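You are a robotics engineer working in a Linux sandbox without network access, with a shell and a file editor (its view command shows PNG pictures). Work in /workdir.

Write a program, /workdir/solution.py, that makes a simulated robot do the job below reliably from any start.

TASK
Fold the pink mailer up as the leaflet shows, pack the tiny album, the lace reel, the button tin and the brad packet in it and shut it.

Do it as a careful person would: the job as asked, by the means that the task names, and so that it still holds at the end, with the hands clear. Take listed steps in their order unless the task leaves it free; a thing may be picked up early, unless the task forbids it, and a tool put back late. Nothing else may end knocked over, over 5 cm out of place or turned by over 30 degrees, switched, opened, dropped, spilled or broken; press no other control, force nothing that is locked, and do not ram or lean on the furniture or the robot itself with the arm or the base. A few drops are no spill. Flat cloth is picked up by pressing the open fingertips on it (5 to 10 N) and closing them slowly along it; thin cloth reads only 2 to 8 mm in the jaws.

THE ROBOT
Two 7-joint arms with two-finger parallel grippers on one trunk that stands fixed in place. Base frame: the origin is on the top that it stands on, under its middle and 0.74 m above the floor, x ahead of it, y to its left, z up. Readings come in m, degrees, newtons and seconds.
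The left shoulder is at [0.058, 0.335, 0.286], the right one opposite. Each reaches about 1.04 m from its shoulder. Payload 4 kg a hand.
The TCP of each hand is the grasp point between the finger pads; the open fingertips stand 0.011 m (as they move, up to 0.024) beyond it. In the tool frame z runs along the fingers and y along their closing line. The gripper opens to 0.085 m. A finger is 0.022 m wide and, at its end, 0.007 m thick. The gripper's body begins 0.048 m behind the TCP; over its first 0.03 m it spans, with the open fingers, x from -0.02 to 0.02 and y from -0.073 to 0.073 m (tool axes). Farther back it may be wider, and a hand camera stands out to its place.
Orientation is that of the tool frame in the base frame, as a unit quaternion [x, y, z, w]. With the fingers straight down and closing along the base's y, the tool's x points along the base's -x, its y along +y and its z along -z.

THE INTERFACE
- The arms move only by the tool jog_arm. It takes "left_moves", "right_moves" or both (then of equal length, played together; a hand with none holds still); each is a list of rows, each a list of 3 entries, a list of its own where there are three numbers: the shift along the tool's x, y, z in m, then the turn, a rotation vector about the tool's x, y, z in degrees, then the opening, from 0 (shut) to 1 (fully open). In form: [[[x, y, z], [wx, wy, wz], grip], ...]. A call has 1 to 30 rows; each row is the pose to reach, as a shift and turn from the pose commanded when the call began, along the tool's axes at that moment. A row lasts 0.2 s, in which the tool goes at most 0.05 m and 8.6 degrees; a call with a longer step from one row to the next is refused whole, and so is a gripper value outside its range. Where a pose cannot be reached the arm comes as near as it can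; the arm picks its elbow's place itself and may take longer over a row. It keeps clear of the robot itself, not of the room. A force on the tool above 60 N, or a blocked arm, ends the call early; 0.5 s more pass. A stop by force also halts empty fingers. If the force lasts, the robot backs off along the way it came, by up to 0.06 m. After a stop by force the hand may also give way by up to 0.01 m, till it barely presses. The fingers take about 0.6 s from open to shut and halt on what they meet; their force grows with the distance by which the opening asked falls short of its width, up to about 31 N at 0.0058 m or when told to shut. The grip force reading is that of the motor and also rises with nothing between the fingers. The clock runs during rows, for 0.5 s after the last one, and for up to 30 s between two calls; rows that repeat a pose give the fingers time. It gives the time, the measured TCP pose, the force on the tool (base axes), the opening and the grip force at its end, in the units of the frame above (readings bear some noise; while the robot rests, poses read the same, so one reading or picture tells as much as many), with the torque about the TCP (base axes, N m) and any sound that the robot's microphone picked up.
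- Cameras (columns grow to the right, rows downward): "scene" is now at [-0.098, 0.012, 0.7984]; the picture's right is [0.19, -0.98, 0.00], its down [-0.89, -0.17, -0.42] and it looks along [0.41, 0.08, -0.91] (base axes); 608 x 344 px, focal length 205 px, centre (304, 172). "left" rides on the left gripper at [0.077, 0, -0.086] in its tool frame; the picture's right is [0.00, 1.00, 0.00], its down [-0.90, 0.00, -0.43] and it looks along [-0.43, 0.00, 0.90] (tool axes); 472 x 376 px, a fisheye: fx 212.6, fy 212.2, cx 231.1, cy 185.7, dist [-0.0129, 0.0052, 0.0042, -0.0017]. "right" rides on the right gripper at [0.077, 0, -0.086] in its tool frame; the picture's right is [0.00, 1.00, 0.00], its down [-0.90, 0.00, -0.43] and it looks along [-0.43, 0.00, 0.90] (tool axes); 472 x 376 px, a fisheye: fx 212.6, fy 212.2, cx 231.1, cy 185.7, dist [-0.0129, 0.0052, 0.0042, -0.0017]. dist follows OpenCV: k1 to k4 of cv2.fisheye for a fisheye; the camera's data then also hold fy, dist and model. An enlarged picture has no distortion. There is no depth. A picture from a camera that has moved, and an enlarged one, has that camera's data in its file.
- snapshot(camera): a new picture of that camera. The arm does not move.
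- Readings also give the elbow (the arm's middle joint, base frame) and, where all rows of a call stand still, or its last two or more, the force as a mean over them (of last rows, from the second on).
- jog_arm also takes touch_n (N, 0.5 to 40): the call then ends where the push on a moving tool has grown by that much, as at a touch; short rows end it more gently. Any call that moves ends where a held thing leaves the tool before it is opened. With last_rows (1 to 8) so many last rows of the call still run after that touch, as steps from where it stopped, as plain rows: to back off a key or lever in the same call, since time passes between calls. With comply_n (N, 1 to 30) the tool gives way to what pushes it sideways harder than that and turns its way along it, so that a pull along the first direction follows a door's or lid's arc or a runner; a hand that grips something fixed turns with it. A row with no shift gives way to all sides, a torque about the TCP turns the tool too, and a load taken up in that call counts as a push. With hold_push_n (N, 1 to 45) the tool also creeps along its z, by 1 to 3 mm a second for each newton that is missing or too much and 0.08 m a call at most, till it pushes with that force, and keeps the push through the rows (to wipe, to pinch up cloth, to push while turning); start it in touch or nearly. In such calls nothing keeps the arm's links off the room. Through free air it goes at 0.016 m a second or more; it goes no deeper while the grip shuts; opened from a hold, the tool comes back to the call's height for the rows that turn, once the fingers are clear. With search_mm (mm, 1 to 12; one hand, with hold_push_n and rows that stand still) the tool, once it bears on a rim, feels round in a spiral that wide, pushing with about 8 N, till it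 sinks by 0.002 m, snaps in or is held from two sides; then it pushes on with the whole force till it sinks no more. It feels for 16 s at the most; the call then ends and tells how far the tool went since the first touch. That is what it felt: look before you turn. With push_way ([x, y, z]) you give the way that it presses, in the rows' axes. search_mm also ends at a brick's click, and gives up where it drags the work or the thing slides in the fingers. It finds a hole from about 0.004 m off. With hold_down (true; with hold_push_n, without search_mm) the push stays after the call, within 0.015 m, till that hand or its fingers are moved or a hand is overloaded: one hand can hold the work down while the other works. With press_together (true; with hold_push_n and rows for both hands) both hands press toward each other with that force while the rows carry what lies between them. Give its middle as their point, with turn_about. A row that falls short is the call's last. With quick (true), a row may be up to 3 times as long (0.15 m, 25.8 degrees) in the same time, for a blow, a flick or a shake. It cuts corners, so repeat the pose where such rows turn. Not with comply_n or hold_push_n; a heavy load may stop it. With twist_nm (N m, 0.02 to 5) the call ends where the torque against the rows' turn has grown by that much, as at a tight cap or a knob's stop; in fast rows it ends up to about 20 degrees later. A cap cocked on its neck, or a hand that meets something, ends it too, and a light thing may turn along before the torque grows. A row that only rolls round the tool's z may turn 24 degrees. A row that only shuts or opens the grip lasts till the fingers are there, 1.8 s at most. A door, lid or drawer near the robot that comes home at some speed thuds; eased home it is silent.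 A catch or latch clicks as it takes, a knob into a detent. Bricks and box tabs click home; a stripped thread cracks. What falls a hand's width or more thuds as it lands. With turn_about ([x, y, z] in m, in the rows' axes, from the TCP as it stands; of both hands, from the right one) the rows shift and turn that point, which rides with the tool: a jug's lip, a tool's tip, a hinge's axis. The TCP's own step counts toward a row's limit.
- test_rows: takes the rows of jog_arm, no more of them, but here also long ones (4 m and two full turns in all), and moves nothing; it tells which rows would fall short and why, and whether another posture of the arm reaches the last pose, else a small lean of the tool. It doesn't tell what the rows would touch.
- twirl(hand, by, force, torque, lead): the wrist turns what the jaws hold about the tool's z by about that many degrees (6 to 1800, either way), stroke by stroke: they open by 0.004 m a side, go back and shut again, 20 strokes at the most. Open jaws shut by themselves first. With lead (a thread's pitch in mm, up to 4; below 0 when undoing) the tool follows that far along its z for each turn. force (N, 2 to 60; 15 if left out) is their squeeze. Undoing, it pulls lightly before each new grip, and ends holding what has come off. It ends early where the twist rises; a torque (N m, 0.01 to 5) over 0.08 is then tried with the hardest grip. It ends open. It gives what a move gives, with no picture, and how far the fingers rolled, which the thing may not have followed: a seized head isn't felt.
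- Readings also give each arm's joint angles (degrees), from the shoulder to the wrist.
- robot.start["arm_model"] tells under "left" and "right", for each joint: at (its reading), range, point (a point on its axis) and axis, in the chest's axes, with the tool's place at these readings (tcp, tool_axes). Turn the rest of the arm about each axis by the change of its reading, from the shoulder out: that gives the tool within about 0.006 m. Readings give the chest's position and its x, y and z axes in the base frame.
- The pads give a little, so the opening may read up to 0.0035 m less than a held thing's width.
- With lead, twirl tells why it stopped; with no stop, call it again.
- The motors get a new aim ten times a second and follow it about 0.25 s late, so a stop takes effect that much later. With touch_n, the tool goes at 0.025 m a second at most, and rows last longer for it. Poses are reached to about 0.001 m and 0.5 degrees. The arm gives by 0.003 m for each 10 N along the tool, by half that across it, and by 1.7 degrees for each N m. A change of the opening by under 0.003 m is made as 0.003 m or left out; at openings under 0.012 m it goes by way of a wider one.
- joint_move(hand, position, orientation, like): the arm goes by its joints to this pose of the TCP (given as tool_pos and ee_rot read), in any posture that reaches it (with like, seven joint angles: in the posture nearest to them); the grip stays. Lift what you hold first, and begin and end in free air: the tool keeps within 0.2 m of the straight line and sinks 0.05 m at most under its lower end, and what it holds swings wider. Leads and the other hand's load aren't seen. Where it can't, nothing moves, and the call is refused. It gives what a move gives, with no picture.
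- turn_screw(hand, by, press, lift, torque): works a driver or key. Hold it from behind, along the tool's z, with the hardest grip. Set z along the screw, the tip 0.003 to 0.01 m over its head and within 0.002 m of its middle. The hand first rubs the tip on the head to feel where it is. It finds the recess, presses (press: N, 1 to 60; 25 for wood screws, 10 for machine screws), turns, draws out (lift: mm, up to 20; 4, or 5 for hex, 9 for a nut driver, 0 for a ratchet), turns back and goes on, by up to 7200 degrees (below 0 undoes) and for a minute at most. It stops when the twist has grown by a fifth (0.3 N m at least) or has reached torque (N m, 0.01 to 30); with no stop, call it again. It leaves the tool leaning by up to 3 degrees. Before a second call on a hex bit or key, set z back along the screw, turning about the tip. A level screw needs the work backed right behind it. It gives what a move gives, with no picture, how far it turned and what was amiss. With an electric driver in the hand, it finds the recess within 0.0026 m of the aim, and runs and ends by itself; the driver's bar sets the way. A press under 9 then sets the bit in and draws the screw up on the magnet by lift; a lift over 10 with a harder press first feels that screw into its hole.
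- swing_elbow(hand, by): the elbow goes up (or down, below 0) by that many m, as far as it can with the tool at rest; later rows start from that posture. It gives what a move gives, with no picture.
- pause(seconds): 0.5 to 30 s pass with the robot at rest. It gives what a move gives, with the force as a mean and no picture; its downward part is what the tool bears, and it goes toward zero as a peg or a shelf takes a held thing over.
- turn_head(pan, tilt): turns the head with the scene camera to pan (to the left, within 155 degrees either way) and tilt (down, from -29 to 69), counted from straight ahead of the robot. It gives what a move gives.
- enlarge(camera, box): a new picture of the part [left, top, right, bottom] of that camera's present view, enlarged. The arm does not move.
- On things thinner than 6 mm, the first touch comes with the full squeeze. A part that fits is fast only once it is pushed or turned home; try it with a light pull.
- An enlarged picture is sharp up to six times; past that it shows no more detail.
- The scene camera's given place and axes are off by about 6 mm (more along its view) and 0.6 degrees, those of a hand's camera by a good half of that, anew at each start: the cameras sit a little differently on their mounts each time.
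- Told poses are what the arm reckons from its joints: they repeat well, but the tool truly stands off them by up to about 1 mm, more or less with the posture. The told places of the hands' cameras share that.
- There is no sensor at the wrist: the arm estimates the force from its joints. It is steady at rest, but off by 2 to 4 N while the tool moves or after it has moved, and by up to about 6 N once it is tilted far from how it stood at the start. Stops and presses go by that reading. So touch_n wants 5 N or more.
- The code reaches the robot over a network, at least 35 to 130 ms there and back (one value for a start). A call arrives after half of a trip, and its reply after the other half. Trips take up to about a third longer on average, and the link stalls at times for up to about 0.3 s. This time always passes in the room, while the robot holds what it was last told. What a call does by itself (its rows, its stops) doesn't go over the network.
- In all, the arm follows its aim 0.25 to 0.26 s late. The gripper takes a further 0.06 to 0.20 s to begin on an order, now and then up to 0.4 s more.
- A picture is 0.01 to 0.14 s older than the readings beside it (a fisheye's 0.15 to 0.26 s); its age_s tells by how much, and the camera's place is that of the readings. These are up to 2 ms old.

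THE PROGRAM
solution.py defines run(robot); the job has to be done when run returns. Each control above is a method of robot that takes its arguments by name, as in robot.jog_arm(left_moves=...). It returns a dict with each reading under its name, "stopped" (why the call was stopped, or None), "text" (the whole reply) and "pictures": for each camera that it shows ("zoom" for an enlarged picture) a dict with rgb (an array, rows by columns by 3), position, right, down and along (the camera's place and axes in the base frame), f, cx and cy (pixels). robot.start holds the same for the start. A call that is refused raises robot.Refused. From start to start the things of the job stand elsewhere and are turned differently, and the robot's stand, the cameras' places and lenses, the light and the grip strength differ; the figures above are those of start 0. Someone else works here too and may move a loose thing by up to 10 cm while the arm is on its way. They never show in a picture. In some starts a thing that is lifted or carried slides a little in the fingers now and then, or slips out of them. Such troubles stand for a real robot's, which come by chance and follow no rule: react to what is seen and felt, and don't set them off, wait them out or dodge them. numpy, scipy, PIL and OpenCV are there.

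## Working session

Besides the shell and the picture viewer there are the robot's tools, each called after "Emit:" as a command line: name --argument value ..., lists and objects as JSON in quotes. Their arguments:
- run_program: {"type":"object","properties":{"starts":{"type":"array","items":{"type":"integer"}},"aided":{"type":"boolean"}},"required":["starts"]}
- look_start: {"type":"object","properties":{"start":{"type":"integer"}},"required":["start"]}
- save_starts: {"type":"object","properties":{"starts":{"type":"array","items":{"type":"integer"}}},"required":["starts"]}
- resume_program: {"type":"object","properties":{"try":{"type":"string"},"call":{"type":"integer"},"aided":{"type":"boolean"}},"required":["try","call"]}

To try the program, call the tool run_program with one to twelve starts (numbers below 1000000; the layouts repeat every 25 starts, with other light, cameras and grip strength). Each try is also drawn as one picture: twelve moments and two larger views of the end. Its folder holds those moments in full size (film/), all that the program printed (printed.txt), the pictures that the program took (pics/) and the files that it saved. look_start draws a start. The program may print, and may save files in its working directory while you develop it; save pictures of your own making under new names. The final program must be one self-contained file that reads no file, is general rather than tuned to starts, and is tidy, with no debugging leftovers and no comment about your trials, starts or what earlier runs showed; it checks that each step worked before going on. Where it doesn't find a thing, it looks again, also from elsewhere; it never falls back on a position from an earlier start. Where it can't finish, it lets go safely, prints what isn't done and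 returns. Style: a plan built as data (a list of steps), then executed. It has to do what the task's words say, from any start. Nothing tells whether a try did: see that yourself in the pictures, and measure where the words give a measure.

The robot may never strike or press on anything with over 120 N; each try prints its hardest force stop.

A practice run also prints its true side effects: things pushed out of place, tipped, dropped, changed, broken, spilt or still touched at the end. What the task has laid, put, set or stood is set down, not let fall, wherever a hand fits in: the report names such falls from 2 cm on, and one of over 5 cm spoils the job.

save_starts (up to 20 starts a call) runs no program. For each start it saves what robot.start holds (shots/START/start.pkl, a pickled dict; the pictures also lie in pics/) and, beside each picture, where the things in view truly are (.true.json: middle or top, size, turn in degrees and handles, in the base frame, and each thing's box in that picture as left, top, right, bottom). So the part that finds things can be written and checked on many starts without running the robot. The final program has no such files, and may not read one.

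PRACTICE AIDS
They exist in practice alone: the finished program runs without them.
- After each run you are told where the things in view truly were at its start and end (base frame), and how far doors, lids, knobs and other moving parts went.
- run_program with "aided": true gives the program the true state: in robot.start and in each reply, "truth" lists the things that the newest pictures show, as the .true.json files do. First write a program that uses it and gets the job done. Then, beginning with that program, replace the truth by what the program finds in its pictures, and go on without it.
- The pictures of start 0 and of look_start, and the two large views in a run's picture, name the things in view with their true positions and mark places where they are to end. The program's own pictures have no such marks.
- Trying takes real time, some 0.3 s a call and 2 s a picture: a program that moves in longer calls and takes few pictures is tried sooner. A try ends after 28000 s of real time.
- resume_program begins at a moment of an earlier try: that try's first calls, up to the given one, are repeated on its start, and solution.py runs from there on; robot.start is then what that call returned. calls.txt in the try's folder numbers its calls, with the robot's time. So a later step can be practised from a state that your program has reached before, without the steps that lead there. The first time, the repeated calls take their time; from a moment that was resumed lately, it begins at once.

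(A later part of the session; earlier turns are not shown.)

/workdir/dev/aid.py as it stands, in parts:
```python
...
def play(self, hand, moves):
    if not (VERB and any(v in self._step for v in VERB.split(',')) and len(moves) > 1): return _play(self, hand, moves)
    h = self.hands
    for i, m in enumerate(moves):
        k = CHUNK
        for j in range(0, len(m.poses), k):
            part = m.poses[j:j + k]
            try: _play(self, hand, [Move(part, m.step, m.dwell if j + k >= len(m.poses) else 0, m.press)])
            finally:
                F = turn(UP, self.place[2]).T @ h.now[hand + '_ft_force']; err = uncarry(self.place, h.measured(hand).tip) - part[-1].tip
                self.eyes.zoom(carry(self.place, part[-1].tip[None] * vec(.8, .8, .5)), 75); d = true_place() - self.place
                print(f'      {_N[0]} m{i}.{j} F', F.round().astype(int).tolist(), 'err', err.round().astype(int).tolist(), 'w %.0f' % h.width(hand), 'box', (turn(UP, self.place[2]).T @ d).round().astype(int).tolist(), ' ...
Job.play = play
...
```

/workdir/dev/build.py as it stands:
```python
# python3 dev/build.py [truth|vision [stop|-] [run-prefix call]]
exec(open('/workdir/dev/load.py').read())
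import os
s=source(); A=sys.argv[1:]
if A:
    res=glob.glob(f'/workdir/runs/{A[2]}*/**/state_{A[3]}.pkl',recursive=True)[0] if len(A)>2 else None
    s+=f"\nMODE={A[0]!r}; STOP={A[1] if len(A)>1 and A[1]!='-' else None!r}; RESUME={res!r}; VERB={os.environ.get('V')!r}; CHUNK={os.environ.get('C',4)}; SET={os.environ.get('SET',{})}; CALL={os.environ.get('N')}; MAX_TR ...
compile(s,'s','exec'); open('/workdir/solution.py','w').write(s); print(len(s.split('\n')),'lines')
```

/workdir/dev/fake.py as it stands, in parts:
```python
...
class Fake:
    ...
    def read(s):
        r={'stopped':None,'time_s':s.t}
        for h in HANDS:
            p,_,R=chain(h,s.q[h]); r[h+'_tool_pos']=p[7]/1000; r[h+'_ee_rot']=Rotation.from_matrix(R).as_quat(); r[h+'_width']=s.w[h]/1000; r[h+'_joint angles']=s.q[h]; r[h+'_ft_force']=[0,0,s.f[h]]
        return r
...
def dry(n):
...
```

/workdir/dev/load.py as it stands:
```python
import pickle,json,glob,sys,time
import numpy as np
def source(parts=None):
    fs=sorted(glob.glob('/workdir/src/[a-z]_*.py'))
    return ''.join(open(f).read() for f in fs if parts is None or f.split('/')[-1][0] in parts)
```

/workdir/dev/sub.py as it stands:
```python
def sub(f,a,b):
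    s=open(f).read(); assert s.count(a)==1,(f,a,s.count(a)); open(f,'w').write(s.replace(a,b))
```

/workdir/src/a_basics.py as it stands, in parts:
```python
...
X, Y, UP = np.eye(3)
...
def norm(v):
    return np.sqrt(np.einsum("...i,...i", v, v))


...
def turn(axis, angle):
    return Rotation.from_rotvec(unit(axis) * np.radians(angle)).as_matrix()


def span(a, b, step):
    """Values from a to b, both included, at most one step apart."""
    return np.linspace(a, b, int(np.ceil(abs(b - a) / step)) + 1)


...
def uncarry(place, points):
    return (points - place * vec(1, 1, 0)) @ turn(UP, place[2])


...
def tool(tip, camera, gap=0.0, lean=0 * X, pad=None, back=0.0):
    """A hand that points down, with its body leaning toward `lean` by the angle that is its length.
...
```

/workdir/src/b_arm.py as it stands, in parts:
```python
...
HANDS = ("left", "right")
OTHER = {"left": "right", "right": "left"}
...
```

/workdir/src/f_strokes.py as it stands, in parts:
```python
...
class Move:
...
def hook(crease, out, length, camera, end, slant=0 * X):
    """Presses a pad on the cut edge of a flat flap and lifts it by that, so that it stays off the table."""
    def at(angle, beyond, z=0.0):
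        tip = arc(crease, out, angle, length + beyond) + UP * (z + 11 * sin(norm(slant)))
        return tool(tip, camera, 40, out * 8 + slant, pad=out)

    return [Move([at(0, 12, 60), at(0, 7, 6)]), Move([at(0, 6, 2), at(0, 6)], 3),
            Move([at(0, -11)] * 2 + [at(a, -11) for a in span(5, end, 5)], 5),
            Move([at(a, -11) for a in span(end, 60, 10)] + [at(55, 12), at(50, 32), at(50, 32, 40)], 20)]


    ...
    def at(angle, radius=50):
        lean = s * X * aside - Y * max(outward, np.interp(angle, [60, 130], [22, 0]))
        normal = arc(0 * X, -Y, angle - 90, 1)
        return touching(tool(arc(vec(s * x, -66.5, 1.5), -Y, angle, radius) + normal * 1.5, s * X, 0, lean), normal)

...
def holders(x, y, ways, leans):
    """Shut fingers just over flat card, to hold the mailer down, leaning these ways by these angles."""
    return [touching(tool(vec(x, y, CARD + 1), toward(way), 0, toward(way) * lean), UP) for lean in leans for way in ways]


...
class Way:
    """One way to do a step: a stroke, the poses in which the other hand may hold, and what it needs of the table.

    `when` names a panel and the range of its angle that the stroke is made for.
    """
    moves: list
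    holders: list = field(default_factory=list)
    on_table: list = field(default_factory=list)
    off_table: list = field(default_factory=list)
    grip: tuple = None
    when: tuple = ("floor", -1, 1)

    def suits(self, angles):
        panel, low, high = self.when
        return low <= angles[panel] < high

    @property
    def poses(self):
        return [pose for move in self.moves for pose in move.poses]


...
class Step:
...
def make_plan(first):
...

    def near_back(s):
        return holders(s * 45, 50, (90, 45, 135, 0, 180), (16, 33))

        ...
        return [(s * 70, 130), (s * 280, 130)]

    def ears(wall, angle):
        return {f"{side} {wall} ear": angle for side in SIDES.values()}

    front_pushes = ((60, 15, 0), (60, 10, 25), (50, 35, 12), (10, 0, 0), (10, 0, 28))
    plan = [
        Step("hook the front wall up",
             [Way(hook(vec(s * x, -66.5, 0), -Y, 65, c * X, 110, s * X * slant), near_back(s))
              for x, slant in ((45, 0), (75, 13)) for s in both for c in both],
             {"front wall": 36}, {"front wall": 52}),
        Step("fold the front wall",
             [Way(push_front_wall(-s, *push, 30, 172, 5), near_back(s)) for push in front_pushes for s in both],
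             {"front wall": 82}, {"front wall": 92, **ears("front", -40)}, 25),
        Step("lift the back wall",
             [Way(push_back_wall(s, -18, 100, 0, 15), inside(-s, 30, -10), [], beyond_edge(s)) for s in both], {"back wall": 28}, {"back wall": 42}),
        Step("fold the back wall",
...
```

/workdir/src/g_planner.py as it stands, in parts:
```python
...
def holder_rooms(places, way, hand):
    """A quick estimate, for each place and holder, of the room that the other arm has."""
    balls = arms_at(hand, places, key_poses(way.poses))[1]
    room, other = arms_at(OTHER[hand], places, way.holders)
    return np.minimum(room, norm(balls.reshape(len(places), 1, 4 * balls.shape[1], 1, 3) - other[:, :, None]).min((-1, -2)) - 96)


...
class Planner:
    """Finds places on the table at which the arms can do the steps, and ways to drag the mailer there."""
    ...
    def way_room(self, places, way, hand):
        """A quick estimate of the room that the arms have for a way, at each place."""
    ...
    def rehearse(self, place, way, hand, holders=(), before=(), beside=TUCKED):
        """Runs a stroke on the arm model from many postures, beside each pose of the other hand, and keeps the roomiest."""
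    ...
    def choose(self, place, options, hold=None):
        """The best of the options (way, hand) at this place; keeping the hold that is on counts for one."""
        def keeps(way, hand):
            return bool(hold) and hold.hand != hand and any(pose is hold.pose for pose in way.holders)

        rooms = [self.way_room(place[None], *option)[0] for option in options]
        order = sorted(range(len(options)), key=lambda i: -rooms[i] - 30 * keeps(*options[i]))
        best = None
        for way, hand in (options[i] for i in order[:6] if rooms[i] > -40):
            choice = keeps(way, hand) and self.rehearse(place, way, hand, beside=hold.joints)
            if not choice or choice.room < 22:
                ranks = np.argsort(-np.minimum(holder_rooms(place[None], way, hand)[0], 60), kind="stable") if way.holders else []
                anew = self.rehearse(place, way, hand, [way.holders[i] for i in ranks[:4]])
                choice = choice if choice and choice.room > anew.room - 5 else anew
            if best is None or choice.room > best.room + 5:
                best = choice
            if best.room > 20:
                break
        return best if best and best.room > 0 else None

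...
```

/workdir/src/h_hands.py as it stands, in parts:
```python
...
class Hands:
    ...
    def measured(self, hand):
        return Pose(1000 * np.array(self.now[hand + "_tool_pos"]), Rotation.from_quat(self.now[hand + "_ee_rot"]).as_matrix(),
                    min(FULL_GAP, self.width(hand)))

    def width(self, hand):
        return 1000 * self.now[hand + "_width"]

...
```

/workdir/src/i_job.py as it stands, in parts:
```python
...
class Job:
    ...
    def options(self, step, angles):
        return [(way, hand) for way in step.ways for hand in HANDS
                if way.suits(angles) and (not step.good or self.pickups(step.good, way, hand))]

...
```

Emit:
resume_program --try "093_start222" --call 36 --aided true

```text
start 222: the program ran to its end; ended at 146 s after 94 calls; force stops 0; side effects: none; picture: runs/094_start222/film.png
truly, at the start (base frame, m): pink mailer middle [0.245, -0.171, 0.002], turned 112.0 degrees; tiny album middle [0.3, 0.164, 0.014], turned 160.0 degrees; pink mailer inside top [0.241, -0.172, 0.003], turned 112.0 degrees; lace reel middle [0.222, 0.197, 0.014], turned 157.0 degrees; button tin middle [0.339, 0.256, 0.014], turned 149.0 degrees; brad packet middle [0.263, 0.288, 0.013], turned 153.0 degrees; pink mailer front wall middle [0.336, -0.134, 0.002], turned to 0.0 degrees (shut 90.0, open 0.0); pink mailer right front ear middle [0.285, -0.009, 0.002], turned to -0.0 degrees (shut 90.0, open 0.0); pink mailer left front ear middle [0.385, -0.26, 0.002], turned to -0.0 degrees (shut 90.0, open 0.0); wooden goods platter middle [0.282, 0.226, 0.005], turned 157.0 degrees; pink mailer right outer wall middle [0.192, -0.04, 0.002], turned to 0.0 degrees (shut 90.0, open 0.0); pink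 mailer right wall top middle [0.179, -0.007, 0.002], turned to 0.0 degrees (shut 90.0, open 0.0); pink mailer left outer wall middle [0.297, -0.302, 0.002], turned to 0.0 degrees (shut 90.0, open 0.0); pink mailer right inner wall middle [0.166, 0.026, 0.002], turned to 0.0 degrees (shut 90.0, open 0.0); pink mailer left wall top middle [0.31, -0.335, 0.002], turned to 0.0 degrees (shut 90.0, open 0.0); pink mailer left inner wall middle [0.323, -0.368, 0.002], turned to 0.0 degrees (shut 90.0, open 0.0)
truly, at the end (base frame, m): pink mailer middle [0.243, -0.175, 0.002], turned 111.0 degrees; tiny album middle [0.3, 0.164, 0.014], turned 160.0 degrees; pink mailer inside top [0.24, -0.177, 0.003], turned 111.0 degrees; lace reel middle [0.222, 0.197, 0.014], turned 157.0 degrees; button tin middle [0.339, 0.256, 0.014], turned 149.0 degrees; brad packet middle [0.263, 0.288, 0.013], turned 153.0 degrees; pink mailer left inner wall middle [0.318, -0.374, 0.002], turned to -0.0 degrees (shut 90.0, open 0.0); pink mailer left wall top middle [0.306, -0.341, 0.002], turned to -0.0 degrees (shut 90.0, open 0.0); pink mailer left front ear middle [0.382, -0.267, 0.002], turned to 0.0 degrees (shut 90.0, open 0.0); pink mailer left outer wall middle [0.293, -0.307, 0.002], turned to 0.2 degrees (shut 90.0, open 0.0)
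truly, parts that move: pink mailer front wall turns from 90 (shut) to 0 (open) degrees: 0 at the start, 0 to 8.2 on the way, 0 at the end; pink mailer right front ear turns from 90 (shut) to 0 (open) degrees: -0 at the start, -0 to -0 on the way, 0 at the end; pink mailer left front ear turns from 90 (shut) to 0 (open) degrees: -0 at the start, -0 to -0 on the way, 0 at the end; pink mailer right outer wall turns from 90 (shut) to 0 (open) degrees: 0 at the start, 0 to 0.1 on the way, 0 at the end; pink mailer right wall top turns from 90 (shut) to 0 (open) degrees: 0 at the start, 0 to 0 on the way, -0 at the end; pink mailer left outer wall turns from 90 (shut) to 0 (open) degrees: 0 at the start, 0 to 0.6 on the way, 0.2 at the end; pink mailer right inner wall turns from 90 (shut) to 0 (open) degrees: 0 at the start, 0 to 0 on the way, -0 at the end; pink mailer left wall top turns from 90 (shut) to 0 (open) degrees: 0 at the start, 0 to 0 on the way, -0 at the end
64 m2.12 F [2, 3, 1] err [0, 0, 0] w 40 box [-4, 3, -1] 
      66 m2.14 F [2, 3, 0] err [0, 0, 0] w 40 box [-4, 3, -1] 
      68 m2.16 F [1, 3, 1] err [0, 0, 1] w 40 box [-4, 3, -1] 
      70 m2.18 F [2, 4, 2] err [0, 0, 0] w 40 box [-4, 3, -1] 
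      72 m2.20 F [2, 3, 2] err [0, 0, 0] w 40 box [-4, 3, -1] 
      74 m2.22 F [2, 1, 2] err [0, -1, 0] w 40 box [-4, 3, -1] 
      76 m3.0 F [1, 2, 2] err [0, 0, 0] w 40 box [-4, 3, -1] 
      78 m3.2 F [2, 2, 1] err [0, 1, 1] w 40 box [-4, 3, -1] 
      80 m3.4 F [3, 3, 3] err [-1, 0, 0] w 40 box [-4, 3, 0] 
      82 m3.6 F [3, 3, 1] err [0, 0, 0] w 40 box [-4, 3, -1] 
      84 m3.8 F [3, 5, 0] err [0, 0, 1] w 40 box [-4, 3, -1] 
#37 t=105 hfwu R45 w4 -> 0 moved [-1, -5, 0] 
      88 m0.0 F [1, 3, 3] err [0, 0, 0] w 40 box [-1, 0, 0] 
      90 m1.0 F [1, 3, 5] err [0, 0, 1] w 40 box [-1, 0, 0] 
      92 m2.0 F [1, -9, 0] err [-3, -9, 2] w 41 box [-2, 1, -1] 
      94 m2.2 F [0, -9, -3] err [-2, -9, 1] w 41 box [-2, 1, -1] fw=8
      96 m2.4 F [3, 2, 1] err [0, 0, 0] w 40 box [-2, 2, -1] 
      98 m2.6 F [3, 2, 0] err [0, 0, 0] w 40 box [-2, 2, -1] 
      100 m2.8 F [2, 2, 1] err [0, 0, 0] w 40 box [-2, 2, -1] 
      102 m2.10 F [1, 2, 1] err [0, 0, 0] w 40 box [-2, 2, -1] 
      104 m2.12 F [2, 1, 1] err [0, -1, 0] w 40 box [-2, 2, -1] 
      106 m2.14 F [2, 2, 1] err [0, 0, 0] w 40 box [-2, 2, -1] 
      108 m2.16 F [3, 4, 1] err [0, 1, 0] w 40 box [-2, 1, -1] 
      110 m2.18 F [2, 3, 2] err [0, 0, 0] w 40 box [-2, 1, -1] 
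      112 m2.20 F [0, 2, 1] err [0, 0, 0] w 40 box [-2, 1, -1] 
      114 m2.22 F [1, 3, 2] err [0, 1, 0] w 40 box [-2, 1, -1] 
      116 m3.0 F [2, 1, 1] err [0, 0, 0] w 40 box [-2, 1, -1] 
      118 m3.2 F [2, 2, 1] err [0, 0, 0] w 40 box [-2, 1, -1] 
      120 m3.4 F [2, 3, 1] err [0, 0, -1] w 40 box [-2, 1, -1] 
      122 m3.6 F [1, 3, 2] err [0, 0, 0] w 40 box [-2, 1, -1] 
      124 m3.8 F [2, 1, 2] err [0, 0, 0] w 40 box [-2, 1, -1] 
#85 t=129 hfwu R43 w4 -> 0 moved [-1, -2, -1] 
Stopped: could not hook the front wall up.
Not done: hook the front wall up; fold the front wall; lift the back wall; fold the back wall; fold the left back ear in; fold the left front ear in; fold the right back ear in; fold the right front ear in; hook the left inner wall up; roll the left side in; hook the right inner wall up; roll the right side in; pack the tiny album; pack the lace reel; pack the button tin; pack the brad packet; bend the tuck; fold the left wing in; fold the right wing in; shut the lid
```

```bash
cd /workdir; head -22 runs/094_start222/printed.txt | cut -c1-160
```

```text
        F 43 [-1.0, 11.0, 33.0] z 8.2 w 0.0 
      48 m0.0 F [2, 3, 2] err [-1, 0, 0] w 40 box [-2, 0, 0] 
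      50 m1.0 F [3, 3, 4] err [0, 0, 2] w 40 box [-1, 0, 0] 
      52 m2.0 F [0, -7, 1] err [-3, -8, 2] w 41 box [-4, 3, 0] 
      54 m2.2 F [1, -7, 1] err [-3, -7, 1] w 41 box [-3, 3, 0] fw=8
      56 m2.4 F [3, 4, 2] err [0, 0, 0] w 40 box [-4, 3, -1] 
      58 m2.6 F [3, 3, 1] err [0, 0, 0] w 40 box [-4, 3, -1] 
      60 m2.8 F [0, 3, 1] err [0, 0, 0] w 40 box [-4, 3, -1] 
      62 m2.10 F [2, 3, 1] err [0, 0, 0] w 40 box [-4, 3, -1] 
      64 m2.12 F [2, 3, 1] err [0, 0, 0] w 40 box [-4, 3, -1] 
      66 m2.14 F [2, 3, 0] err [0, 0, 0] w 40 box [-4, 3, -1] 
      68 m2.16 F [1, 3, 1] err [0, 0, 1] w 40 box [-4, 3, -1] 
      70 m2.18 F [2, 4, 2] err [0, 0, 0] w 40 box [-4, 3, -1] 
      72 m2.20 F [2, 3, 2] err [0, 0, 0] w 40 box [-4, 3, -1] 
      74 m2.22 F [2, 1, 2] err [0, -1, 0] w 40 box [-4, 3, -1] 
      76 m3.0 F [1, 2, 2] err [0, 0, 0] w 40 box [-4, 3, -1] 
      78 m3.2 F [2, 2, 1] err [0, 1, 1] w 40 box [-4, 3, -1] 
      80 m3.4 F [3, 3, 3] err [-1, 0, 0] w 40 box [-4, 3, 0] 
      82 m3.6 F [3, 3, 1] err [0, 0, 0] w 40 box [-4, 3, -1] 
      84 m3.8 F [3, 5, 0] err [0, 0, 1] w 40 box [-4, 3, -1] 
#37 t=105 hfwu R45 w4 -> 0 moved [-1, -5, 0] 
      88 m0.0 F [1, 3, 3] err [0, 0, 0] w 40 box [-1, 0, 0] 
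```

```bash
cd /workdir; cat > dev/thook.py <<'E'
exec(open('/workdir/dev/fake.py').read().split('for n in sys.argv')[0])
class Done(Exception): pass
def work(self):
    step=self.plan[0]; out=[]
    for i,way in enumerate(step.ways):
        for hand in HANDS:
            r=self.planner.way_room(self.place[None],way,hand)[0]
            if r>-40:
                ranks=np.argsort(-np.minimum(holder_rooms(self.place[None],way,hand)[0],60),kind='stable')
                c=self.planner.rehearse(self.place,way,hand,[way.holders[i] for i in ranks[:4]])
                out.append((round(c.room),f'w{i}{hand[0]}',round(r)))
    print('   ',sorted([o for o in out if int(o[1][1])<4])[::-1][:3],'| slanted',sorted([o for o in out if int(o[1][1])>3])[::-1][:1])
Job.work=work
Planner.look_ahead=lambda *a:None
for n in sys.argv[1:]: dry(int(n))
E
export OMP_NUM_THREADS=1 OPENBLAS_NUM_THREADS=1
(python3 dev/thook.py 0 1 2 3 4 5 6 7 8 9 10 11 > /tmp/f1.txt 2>&1 &  python3 dev/thook.py 12 13 14 15 16 17 18 19 20 21 22 24 > /tmp/f2.txt 2>&1; wait); cat /tmp/f1.txt /tmp/f2.txt | sed 's/ cpu.*//' | paste - - | tr -d "'" | cut -c1-170
```

```text
    [(9, w3l, 47), (9, w2l, 47), (9, w1r, 60)] | slanted [(46, w5r, 60)]	0 [312, -195, 128] edge 492
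    [(26, w1l, -2), (26, w0l, -2), (25, w1r, 38)] | slanted [(16, w7r, 60)]	1 [270, -137, 56] edge 442
    [(26, w3r, 60), (26, w3l, 60), (26, w2r, 60)] | slanted [(53, w5r, 60)]	2 [346, -187, 83] edge 491
    [(11, w1l, -4), (11, w0l, -4), (9, w3r, 60)] | slanted [(46, w7l, 60)]	3 [372, -248, 125] edge 542
    [(26, w3l, 38), (26, w2l, 38), (13, w1l, 9)] | slanted [(26, w5r, 41)]	4 [289, -185, 80] edge 443
    [(32, w3l, 28), (32, w2l, 28), (26, w3r, 60)] | slanted [(16, w7r, 60)]	5 [250, -165, 53] edge 442
    [(26, w3r, 10), (26, w2r, 10), (9, w1l, 45)] | slanted [(22, w7r, -9)]	6 [204, -138, 143] edge 437
    [(9, w3r, 37), (9, w3l, -16), (9, w2r, 37)] | slanted [(17, w5r, 44)]	7 [244, -297, 88] edge 442
    [(26, w3r, 60), (26, w3l, 24), (26, w2r, 60)] | slanted [(25, w7l, 56)]	8 [255, -185, 75] edge 494
    [(26, w3r, 60), (26, w2r, 60), (22, w1r, 33)] | slanted [(25, w7r, 59)]	9 [273, -261, 69] edge 440
    [(26, w1l, 60), (26, w0l, 60), (9, w3r, 4)] | slanted [(25, w5l, 60)]	10 [200, -165, -176] edge 441
    [(32, w3l, 17), (32, w2l, 17), (9, w3r, 36)] | slanted [(25, w7l, 31)]	11 [169, -81, 37] edge 342
    [(30, w3l, 41), (30, w2l, 41), (26, w3r, 60)] | slanted [(25, w7l, 60)]	12 [299, -174, 65] edge 492
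    [(26, w3l, 30), (26, w2l, 30), (9, w3r, 60)] | slanted [(46, w5r, 60)]	13 [298, -162, 100] edge 494
    [(26, w1l, 5), (26, w0l, 5), (24, w3l, 48)] | slanted [(46, w7r, 35)]	14 [213, -74, 62] edge 340
    [(26, w3l, 60), (26, w2l, 60), (14, w1l, 19)] | slanted [(46, w5r, 60)]	15 [322, -129, 98] edge 541
    [(26, w3l, 46), (26, w2l, 46), (26, w1r, 60)] | slanted [(46, w5r, 60)]	16 [317, -195, 88] edge 442
    [(9, w3r, 60), (9, w3l, 4), (9, w2r, 60)] | slanted [(36, w5r, 58)]	17 [257, -251, 97] edge 441
    [(-21, w3l, 19), (-21, w2l, 19), (-27, w1l, -31)] | slanted [(11, w7r, 18)]	18 [254, -181, -27] edge 392
    [(14, w1l, -18), (14, w0l, -18), (9, w3r, 60)] | slanted [(13, w7l, 33)]	19 [214, -178, 79] edge 442
    [(9, w3r, 60), (9, w3l, 60), (9, w2r, 60)] | slanted [(46, w7l, 60)]	20 [360, -261, 118] edge 542
    [(26, w1l, 60), (26, w0l, 60), (22, w3l, 60)] | slanted [(46, w7l, 60)]	21 [358, -247, 144] edge 539
    [(9, w3r, 32), (9, w3l, 32), (9, w2r, 32)] | slanted [(45, w5r, 60)]	22 [245, -171, 112] edge 442
    [(9, w3r, 22), (9, w3l, 18), (9, w2r, 22)] | slanted [(46, w5l, 23)]	24 [205, -105, 106] edge 444
```

```bash
cd /workdir; python3 - <<'E'
exec(open('/workdir/dev/sub.py').read())
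sub('src/f_strokes.py',"return tool(tip, camera, 40, out * 8 + slant, pad=out)","return tool(tip, camera, 40, slant if slant.any() else out * 8, pad=out)")
E
cat dev/sub.py; T=2 python3 dev/build.py vision fold 093_start222 36
```

```text
def sub(f,a,b):
    s=open(f).read(); assert s.count(a)==1,(f,a,s.count(a)); open(f,'w').write(s.replace(a,b))
2095 lines
```

Emit:
resume_program --try "093_start222" --call 36 --aided true

```text
start 222: the program ran to its end; ended at 128 s after 26 calls; force stops 0; side effects: none; picture: runs/095_start222/film.png
truly, at the start (base frame, m): pink mailer middle [0.245, -0.171, 0.002], turned 112.0 degrees; tiny album middle [0.3, 0.164, 0.014], turned 160.0 degrees; pink mailer inside top [0.241, -0.172, 0.003], turned 112.0 degrees; lace reel middle [0.222, 0.197, 0.014], turned 157.0 degrees; button tin middle [0.339, 0.256, 0.014], turned 149.0 degrees; brad packet middle [0.263, 0.288, 0.013], turned 153.0 degrees; pink mailer front wall middle [0.336, -0.134, 0.002], turned to 0.0 degrees (shut 90.0, open 0.0); pink mailer right front ear middle [0.285, -0.009, 0.002], turned to -0.0 degrees (shut 90.0, open 0.0); pink mailer left front ear middle [0.385, -0.26, 0.002], turned to -0.0 degrees (shut 90.0, open 0.0); wooden goods platter middle [0.282, 0.226, 0.005], turned 157.0 degrees; pink mailer right outer wall middle [0.192, -0.04, 0.002], turned to 0.0 degrees (shut 90.0, open 0.0); pink mailer right wall top middle [0.179, -0.007, 0.002], turned to 0.0 degrees (shut 90.0, open 0.0); pink mailer left outer wall middle [0.297, -0.302, 0.002], turned to 0.0 degrees (shut 90.0, open 0.0); pink mailer right inner wall middle [0.166, 0.026, 0.002], turned to 0.0 degrees (shut 90.0, open 0.0); pink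 mailer left wall top middle [0.31, -0.335, 0.002], turned to 0.0 degrees (shut 90.0, open 0.0); pink mailer left inner wall middle [0.323, -0.368, 0.002], turned to 0.0 degrees (shut 90.0, open 0.0)
truly, at the end (base frame, m): pink mailer middle [0.244, -0.176, 0.002], turned 111.0 degrees; tiny album middle [0.3, 0.164, 0.014], turned 160.0 degrees; pink mailer inside top [0.24, -0.178, 0.003], turned 111.0 degrees; lace reel middle [0.222, 0.197, 0.014], turned 157.0 degrees; button tin middle [0.339, 0.256, 0.014], turned 149.0 degrees; brad packet middle [0.263, 0.288, 0.013], turned 153.0 degrees; pink mailer left inner wall middle [0.319, -0.375, 0.002], turned to -0.0 degrees (shut 90.0, open 0.0); pink mailer left wall top middle [0.306, -0.342, 0.002], turned to -0.0 degrees (shut 90.0, open 0.0); pink mailer left front ear middle [0.383, -0.268, 0.002], turned to 0.0 degrees (shut 90.0, open 0.0); pink mailer left outer wall middle [0.294, -0.308, 0.002], turned to 0.0 degrees (shut 90.0, open 0.0)
truly, parts that move: pink mailer front wall turns from 90 (shut) to 0 (open) degrees: 0 at the start, 0 to 0 on the way, 0 at the end; pink mailer right front ear turns from 90 (shut) to 0 (open) degrees: -0 at the start, -0 to -0 on the way, 0 at the end; pink mailer left front ear turns from 90 (shut) to 0 (open) degrees: -0 at the start, -0 to -0 on the way, 0 at the end; pink mailer right outer wall turns from 90 (shut) to 0 (open) degrees: 0 at the start, 0 to 0.1 on the way, 0 at the end; pink mailer right wall top turns from 90 (shut) to 0 (open) degrees: 0 at the start, 0 to 0 on the way, -0 at the end; pink mailer left outer wall turns from 90 (shut) to 0 (open) degrees: 0 at the start, 0 to 0 on the way, 0 at the end; pink mailer right inner wall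 turns from 90 (shut) to 0 (open) degrees: 0 at the start, 0 to 0 on the way, -0 at the end; pink mailer left wall top turns from 90 (shut) to 0 (open) degrees: 0 at the start, 0 to 0 on the way, -0 at the end
#37 t=96 hfwu R22 w4 -> -1 moved [-1, -5, -1] 
#51 t=111 hfwu R20 w4 -> -1 moved [0, -2, -1] 
Stopped: could not hook the front wall up.
Not done: hook the front wall up; fold the front wall; lift the back wall; fold the back wall; fold the left back ear in; fold the left front ear in; fold the right back ear in; fold the right front ear in; hook the left inner wall up; roll the left side in; hook the right inner wall up; roll the right side in; pack the tiny album; pack the lace reel; pack the button tin; pack the brad packet; bend the tuck; fold the left wing in; fold the right wing in; shut the lid
```

```bash
cd /workdir; python3 - <<'E'
exec(open('/workdir/dev/sub.py').read())
sub('src/f_strokes.py',"return tool(tip, camera, 40, slant if slant.any() else out * 8, pad=out)","return tool(tip, camera, 40, out * (8 + norm(slant) / 2) + slant, pad=out)")
E
T=2 python3 dev/build.py vision fold 093_start222 36
```

```text
2095 lines
```

Emit:
resume_program --try "093_start222" --call 36 --aided true

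```text
start 222: the program ran to its end; ended at 116 s after 26 calls; force stops 1, the hardest at 60 N; side effects: none; picture: runs/096_start222/film.png
truly, at the start (base frame, m): pink mailer middle [0.245, -0.171, 0.002], turned 112.0 degrees; tiny album middle [0.3, 0.164, 0.014], turned 160.0 degrees; pink mailer inside top [0.241, -0.172, 0.003], turned 112.0 degrees; lace reel middle [0.222, 0.197, 0.014], turned 157.0 degrees; button tin middle [0.339, 0.256, 0.014], turned 149.0 degrees; brad packet middle [0.263, 0.288, 0.013], turned 153.0 degrees; pink mailer front wall middle [0.336, -0.134, 0.002], turned to 0.0 degrees (shut 90.0, open 0.0); pink mailer right front ear middle [0.285, -0.009, 0.002], turned to -0.0 degrees (shut 90.0, open 0.0); pink mailer left front ear middle [0.385, -0.26, 0.002], turned to -0.0 degrees (shut 90.0, open 0.0); wooden goods platter middle [0.282, 0.226, 0.005], turned 157.0 degrees; pink mailer right outer wall middle [0.192, -0.04, 0.002], turned to 0.0 degrees (shut 90.0, open 0.0); pink mailer right wall top middle [0.179, -0.007, 0.002], turned to 0.0 degrees (shut 90.0, open 0.0); pink mailer left outer wall middle [0.297, -0.302, 0.002], turned to 0.0 degrees (shut 90.0, open 0.0); pink mailer right inner wall middle [0.166, 0.026, 0.002], turned to 0.0 degrees (shut 90.0, open 0.0); pink mailer left wall top middle [0.31, -0.335, 0.002], turned to 0.0 degrees (shut 90.0, open 0.0); pink mailer left inner wall middle [0.323, -0.368, 0.002], turned to 0.0 degrees (shut 90.0, open 0.0)
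truly, at the end (base frame, m): pink mailer middle [0.234, -0.177, 0.002], turned 110.0 degrees; tiny album middle [0.3, 0.164, 0.014], turned 160.0 degrees; pink mailer inside top [0.23, -0.178, 0.003], turned 110.0 degrees; lace reel middle [0.222, 0.197, 0.014], turned 157.0 degrees; button tin middle [0.339, 0.256, 0.014], turned 149.0 degrees; brad packet middle [0.263, 0.288, 0.013], turned 153.0 degrees; pink mailer left inner wall middle [0.307, -0.376, 0.002], turned to -0.0 degrees (shut 90.0, open 0.0); pink mailer left wall top middle [0.295, -0.343, 0.002], turned to -0.0 degrees (shut 90.0, open 0.0); pink mailer left front ear middle [0.372, -0.27, 0.002], turned to 0.0 degrees (shut 90.0, open 0.0); pink mailer left outer wall middle [0.282, -0.309, 0.002], turned to 0.0 degrees (shut 90.0, open 0.0)
truly, parts that move: pink mailer front wall turns from 90 (shut) to 0 (open) degrees: 0 at the start, 0 to 0.4 on the way, 0.4 at the end; pink mailer right front ear turns from 90 (shut) to 0 (open) degrees: -0 at the start, -0 to -0 on the way, 0 at the end; pink mailer left front ear turns from 90 (shut) to 0 (open) degrees: -0 at the start, -0 to -0 on the way, 0 at the end; pink mailer right outer wall turns from 90 (shut) to 0 (open) degrees: 0 at the start, 0 to 0 on the way, 0 at the end; pink mailer right wall top turns from 90 (shut) to 0 (open) degrees: 0 at the start, 0 to 0 on the way, 0 at the end; pink mailer left outer wall turns from 90 (shut) to 0 (open) degrees: 0 at the start, 0 to 0.2 on the way, 0 at the end; pink mailer right inner wall turns from 90 (shut) to 0 (open) degrees: 0 at the start, 0 to 0 on the way, 0 at the end; pink mailer left wall top turns from 90 (shut) to 0 (open) degrees: 0 at the start, 0 to 0 on the way, -0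 at the end
   stopped 49 jog_arm stopped in row 5 (left hand): the force on the tool passed its limit at 60 N (the readings are from after the stop); the commanded pose is now the measured one
#37 t=91 hfwu R47 w4 -> 0 moved [-2, -3, -1] 
hook the front wall up: stopped in row 5 (left hand): the force on the tool passed its limit at 60 N (the readings are from after the stop); the commanded pose is now the measured one
#51 t=104 hfwu R49 w4 -> 1 moved [-9, -3, -1] 
Stopped: could not hook the front wall up.
Not done: hook the front wall up; fold the front wall; lift the back wall; fold the back wall; fold the left back ear in; fold the left front ear in; fold the right back ear in; fold the right front ear in; hook the left inner wall up; roll the left side in; hook the right inner wall up; roll the right side in; pack the tiny album; pack the lace reel; pack the button tin; pack the brad packet; bend the tuck; fold the left wing in; fold the right wing in; shut the lid
```

```bash
cd /workdir; python3 - <<'E'
exec(open('/workdir/dev/sub.py').read())
sub('dev/aid.py',"'w %.0f' % h.width(hand), 'box'","'w %.0f' % h.width(hand), 'oF', (turn(UP, self.place[2]).T @ h.now[OTHER[hand] + '_ft_force']).round().astype(int).tolist(), 'otip', uncarry(self.place, h.measured(OTHER[hand]).tip).round().astype(int).tolist(), 'box'")
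sub('src/f_strokes.py',"""Move([at(0, -11)] * 2 + [at(a, -11) for a in span(5, end, 5)], 5),
            Move([at(a, -11) for a in span(end, 60, 10)] + [at(55, 12), at(50, 32), at(50, 32, 40)], 20)]""","""Move([at(0, -2), at(0, -5), at(0, -8)] + [at(0, -11)] * 2 + [at(a, -11) for a in span(5, 20, 5)], 5)]  # TEST""")
E
V=hook C=1 T=1 python3 dev/build.py vision fold 093_start222 36
```

```text
2094 lines
```

Emit:
resume_program --try "093_start222" --call 36 --aided true

```text
start 222: the program ran to its end; ended at 94 s after 37 calls; force stops 1, the hardest at 60 N; side effects: swap box is still touched; picture: runs/097_start222/film.png
truly, at the start (base frame, m): pink mailer middle [0.245, -0.171, 0.002], turned 112.0 degrees; tiny album middle [0.3, 0.164, 0.014], turned 160.0 degrees; pink mailer inside top [0.241, -0.172, 0.003], turned 112.0 degrees; lace reel middle [0.222, 0.197, 0.014], turned 157.0 degrees; button tin middle [0.339, 0.256, 0.014], turned 149.0 degrees; brad packet middle [0.263, 0.288, 0.013], turned 153.0 degrees; pink mailer front wall middle [0.336, -0.134, 0.002], turned to 0.0 degrees (shut 90.0, open 0.0); pink mailer right front ear middle [0.285, -0.009, 0.002], turned to -0.0 degrees (shut 90.0, open 0.0); pink mailer left front ear middle [0.385, -0.26, 0.002], turned to -0.0 degrees (shut 90.0, open 0.0); wooden goods platter middle [0.282, 0.226, 0.005], turned 157.0 degrees; pink mailer right outer wall middle [0.192, -0.04, 0.002], turned to 0.0 degrees (shut 90.0, open 0.0); pink mailer right wall top middle [0.179, -0.007, 0.002], turned to 0.0 degrees (shut 90.0, open 0.0); pink mailer left outer wall middle [0.297, -0.302, 0.002], turned to 0.0 degrees (shut 90.0, open 0.0); pink mailer right inner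 wall middle [0.166, 0.026, 0.002], turned to 0.0 degrees (shut 90.0, open 0.0); pink mailer left wall top middle [0.31, -0.335, 0.002], turned to 0.0 degrees (shut 90.0, open 0.0); pink mailer left inner wall middle [0.323, -0.368, 0.002], turned to 0.0 degrees (shut 90.0, open 0.0)
truly, at the end (base frame, m): pink mailer middle [0.241, -0.178, 0.002], turned 111.0 degrees; tiny album middle [0.3, 0.164, 0.014], turned 160.0 degrees; pink mailer inside top [0.238, -0.179, 0.003], turned 111.0 degrees; lace reel middle [0.222, 0.197, 0.014], turned 157.0 degrees; button tin middle [0.339, 0.256, 0.014], turned 149.0 degrees; brad packet middle [0.263, 0.288, 0.013], turned 153.0 degrees; pink mailer front wall middle [0.333, -0.142, 0.002], turned to -0.0 degrees (shut 90.0, open 0.0); pink mailer back wall middle [0.149, -0.214, 0.002], turned to 0.0 degrees (shut 90.0, open 0.0); pink mailer left front ear middle [0.382, -0.268, 0.002], turned to 0.0 degrees (shut 90.0, open 0.0); pink mailer left back ear middle [0.2, -0.339, 0.002], turned to 0.1 degrees (shut 90.0, open 0.0); pink mailer left outer wall middle [0.293, -0.309, 0.002], turned to 0.4 degrees (shut 90.0, open 0.0); pink mailer left wall top middle [0.306, -0.342, 0.002], turned to -0.1 degrees (shut 90.0, open 0.0); pink mailer lid middle [0.059, -0.25, 0.002], turned to -0.0 degrees (shut 90.0, open 0.0); pink mailer left lid wing middle [0.102, -0.363, 0.002], turned to 0.0 degrees (shut 90.0, open 0.0); pink mailer right back ear middle [0.101, -0.088, 0.002], turned to 0.0 degrees (shut 90.0, open 0.0); pink mailer left inner wall middle [0.319, -0.375, 0.002], turned to -0.0 degrees (shut 90.0, open 0.0)
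truly, parts that move: pink mailer front wall turns from 90 (shut) to 0 (open) degrees: 0 at the start, 0 to 10.7 on the way, -0 at the end; pink mailer right front ear turns from 90 (shut) to 0 (open) degrees: -0 at the start, -0 to -0 on the way, -0 at the end; pink mailer left front ear turns from 90 (shut) to 0 (open) degrees: -0 at the start, -0 to -0 on the way, 0 at the end; pink mailer right outer wall turns from 90 (shut) to 0 (open) degrees: 0 at the start, 0 to 0 on the way, 0 at the end; pink mailer right wall top turns from 90 (shut) to 0 (open) degrees: 0 at the start, 0 to 0 on the way, 0 at the end; pink mailer left outer wall turns from 90 (shut) to 0 (open) degrees: 0 at the start, 0 to 0.4 on the way, 0.4 at the end; pink mailer right inner wall turns from 90 (shut) to 0 (open) degrees: 0 at the start, 0 to 0 on the way, 0 at the end; pink mailer left wall top turns from 90 (shut) to 0 (open) degrees: 0 at the start, -0.1 to 0 on the way, -0.1 at the end
        F 42 [-0.0, 11.0, 33.0] z 5.1 w 0.0 
      47 m0.0 F [2, 1, 2] err [0, 0, 0] w 40 oF [10, -4, 33] otip [-46, 50, 5] box [-1, 0, 0] 
      49 m0.1 F [1, 2, 0] err [0, 1, 0] w 40 oF [10, -4, 33] otip [-46, 50, 5] box [-1, 0, 0] 
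      51 m1.0 F [1, 2, 0] err [0, 0, 0] w 40 oF [10, -4, 33] otip [-46, 50, 5] box [-1, 0, 0] 
      53 m1.1 F [1, 3, 4] err [0, -1, 1] w 40 oF [10, -4, 33] otip [-46, 50, 5] box [-1, 0, 0] 
      55 m2.0 F [1, 0, 3] err [0, -3, 1] w 40 oF [9, -4, 33] otip [-46, 50, 5] box [-2, 0, 0] 
      57 m2.1 F [2, -4, 0] err [0, -4, 2] w 40 oF [9, -3, 32] otip [-47, 50, 5] box [-2, 0, 0] 
      59 m2.2 F [1, -7, 0] err [0, -6, 2] w 41 oF [8, -3, 31] otip [-47, 51, 5] box [-2, 2, 0] 
      61 m2.3 F [1, -8, 1] err [0, -7, 2] w 41 oF [5, -3, 30] otip [-48, 52, 5] box [-3, 4, 0] 
      63 m2.4 F [1, -9, 1] err [0, -7, 1] w 41 oF [4, -3, 31] otip [-48, 52, 5] box [-3, 4, 0] 
      65 m2.5 F [-1, -7, 0] err [0, -7, 1] w 41 oF [4, -3, 31] otip [-48, 53, 5] box [-3, 4, 0] fw=4
      67 m2.6 F [1, -7, 0] err [0, -7, 1] w 41 oF [4, -3, 31] otip [-48, 53, 5] box [-3, 4, 0] fw=8
      69 m2.7 F [1, -7, -1] err [0, -7, 1] w 41 oF [4, -3, 31] otip [-48, 53, 5] box [-3, 4, 0] fw=9
      71 m2.8 F [1, -8, -1] err [0, -7, 1] w 41 oF [4, -2, 31] otip [-49, 53, 5] box [-4, 5, 0] fw=11
   stopped 72 joint_move stopped (left hand): the force on the tool passed its limit at 60 N (the readings are from after the stop); the commanded pose is now the measured one
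   track 73 error [-0.   1.1  0. ] fw 49/-0
#37 t=94 hfwu R48 w0 -> 49 moved [-3, -7, 0] 
stopped for the test
```

```bash
cd /workdir; python3 - <<'E'
exec(open('/workdir/dev/sub.py').read())
sub('src/f_strokes.py',"""Move([at(0, -2), at(0, -5), at(0, -8)] + [at(0, -11)] * 2 + [at(a, -11) for a in span(5, 20, 5)], 5)]  # TEST""","""Move([at(0, -11)] * 2 + [at(a, -11) for a in span(5, end, 5)], 5),
            Move([at(a, -11) for a in span(end, 60, 10)] + [at(55, 12), at(50, 32), at(50, 32, 40)], 20)]""")
sub('src/f_strokes.py',"out * (8 + norm(slant) / 2) + slant","out * 8 + slant")
sub('src/f_strokes.py',"""    def near_back(s):
        return holders(s * 45, 50,""","""    def near_back(s, x=45):
        return holders(s * x, 50,""")
sub('src/f_strokes.py',"s * X * slant), near_back(s))","s * X * slant), near_back(s, x))")
E
T=2 python3 dev/build.py vision fold 093_start222 36
```

```text
2095 lines
```

Emit:
resume_program --try "093_start222" --call 36 --aided true

```text
start 222: the program ran to its end; ended at 123 s after 26 calls; force stops 0; side effects: none; picture: runs/098_start222/film.png
truly, at the start (base frame, m): pink mailer middle [0.245, -0.171, 0.002], turned 112.0 degrees; tiny album middle [0.3, 0.164, 0.014], turned 160.0 degrees; pink mailer inside top [0.241, -0.172, 0.003], turned 112.0 degrees; lace reel middle [0.222, 0.197, 0.014], turned 157.0 degrees; button tin middle [0.339, 0.256, 0.014], turned 149.0 degrees; brad packet middle [0.263, 0.288, 0.013], turned 153.0 degrees; pink mailer front wall middle [0.336, -0.134, 0.002], turned to 0.0 degrees (shut 90.0, open 0.0); pink mailer right front ear middle [0.285, -0.009, 0.002], turned to -0.0 degrees (shut 90.0, open 0.0); pink mailer left front ear middle [0.385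, -0.26, 0.002], turned to -0.0 degrees (shut 90.0, open 0.0); wooden goods platter middle [0.282, 0.226, 0.005], turned 157.0 degrees; pink mailer right outer wall middle [0.192, -0.04, 0.002], turned to 0.0 degrees (shut 90.0, open 0.0); pink mailer right wall top middle [0.179, -0.007, 0.002], turned to 0.0 degrees (shut 90.0, open 0.0); pink mailer left outer wall middle [0.297, -0.302, 0.002], turned to 0.0 degrees (shut 90.0, open 0.0); pink mailer right inner wall middle [0.166, 0.026, 0.002], turned to 0.0 degrees (shut 90.0, open 0.0); pink mailer left wall top middle [0.31, -0.335, 0.002], turned to 0.0 degrees (shut 90.0, open 0.0); pink mailer left inner wall middle [0.323, -0.368, 0.002], turned to 0.0 degrees (shut 90.0, open 0.0)
truly, at the end (base frame, m): pink mailer middle [0.244, -0.175, 0.002], turned 111.0 degrees; tiny album middle [0.3, 0.164, 0.014], turned 160.0 degrees; pink mailer inside top [0.24, -0.177, 0.003], turned 111.0 degrees; lace reel middle [0.222, 0.197, 0.014], turned 157.0 degrees; button tin middle [0.339, 0.256, 0.014], turned 149.0 degrees; brad packet middle [0.263, 0.288, 0.013], turned 153.0 degrees; pink mailer left inner wall middle [0.321, -0.373, 0.002], turned to -0.0 degrees (shut 90.0, open 0.0); pink mailer left wall top middle [0.308, -0.34, 0.002], turned to -0.0 degrees (shut 90.0, open 0.0); pink mailer left front ear middle [0.384, -0.265, 0.003], turned to 0.0 degrees (shut 90.0, open 0.0); pink mailer left outer wall middle [0.295, -0.307, 0.002], turned to 0.1 degrees (shut 90.0, open 0.0)
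truly, parts that move: pink mailer front wall turns from 90 (shut) to 0 (open) degrees: 0 at the start, 0 to 2 on the way, 2 at the end; pink mailer right front ear turns from 90 (shut) to 0 (open) degrees: -0 at the start, -0 to -0 on the way, -0 at the end; pink mailer left front ear turns from 90 (shut) to 0 (open) degrees: -0 at the start, -0 to -0 on the way, 0 at the end; pink mailer right outer wall turns from 90 (shut) to 0 (open) degrees: 0 at the start, 0 to 0.1 on the way, 0.1 at the end; pink mailer right wall top turns from 90 (shut) to 0 (open) degrees: 0 at the start, 0 to 0 on the way, -0 at the end; pink mailer left outer wall turns from 90 (shut) to 0 (open) degrees: 0 at the start, 0 to 0.2 on the way, 0.1 at the end; pink mailer right inner wall turns from 90 (shut) to 0 (open) degrees: 0 at the start, 0 to 0 on the way, 0 at the end; pink mailer left wall top turns from 90 (shut) to 0 (open) degrees: 0 at the start, 0 to 0 on the way, -0 at the end
#37 t=94 hfwu R21 w4 -> 0 moved [-1, -5, 0] 
#51 t=108 hfwu R22 w4 -> 2 moved [0, -1, 0] 
Stopped: could not hook the front wall up.
Not done: hook the front wall up; fold the front wall; lift the back wall; fold the back wall; fold the left back ear in; fold the left front ear in; fold the right back ear in; fold the right front ear in; hook the left inner wall up; roll the left side in; hook the right inner wall up; roll the right side in; pack the tiny album; pack the lace reel; pack the button tin; pack the brad packet; bend the tuck; fold the left wing in; fold the right wing in; shut the lid
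```

```bash
cd /workdir; python3 - <<'E'
exec(open('/workdir/dev/sub.py').read())
sub('src/f_strokes.py',"""near_back(s, x))
""","""near_back(s), last_resort=slant > 0)
""")
sub('src/f_strokes.py',"""    def near_back(s, x=45):
        return holders(s * x, 50,""","""    def near_back(s):
        return holders(s * 45, 50,""")
sub('src/f_strokes.py',"""    when: tuple = ("floor", -1, 1)
""","""    when: tuple = ("floor", -1, 1)
    last_resort: bool = False
""")
sub('src/g_planner.py',"""        best = None
        for way, hand in (options[i] for i in order[:6] if rooms[i] > -40):
            choice =""","""        order = [options[i] for i in order if rooms[i] > -40]
        best = None
        for way, hand in [o for o in order if not o[0].last_resort][:8] + [o for o in order if o[0].last_resort]:
            if way.last_resort and best and best.room > 5 and not best.way.last_resort:
                break
            choice =""")
E
V=hook C=2 T=1 python3 dev/build.py vision fold 093_start222 36
```

```text
2099 lines
```

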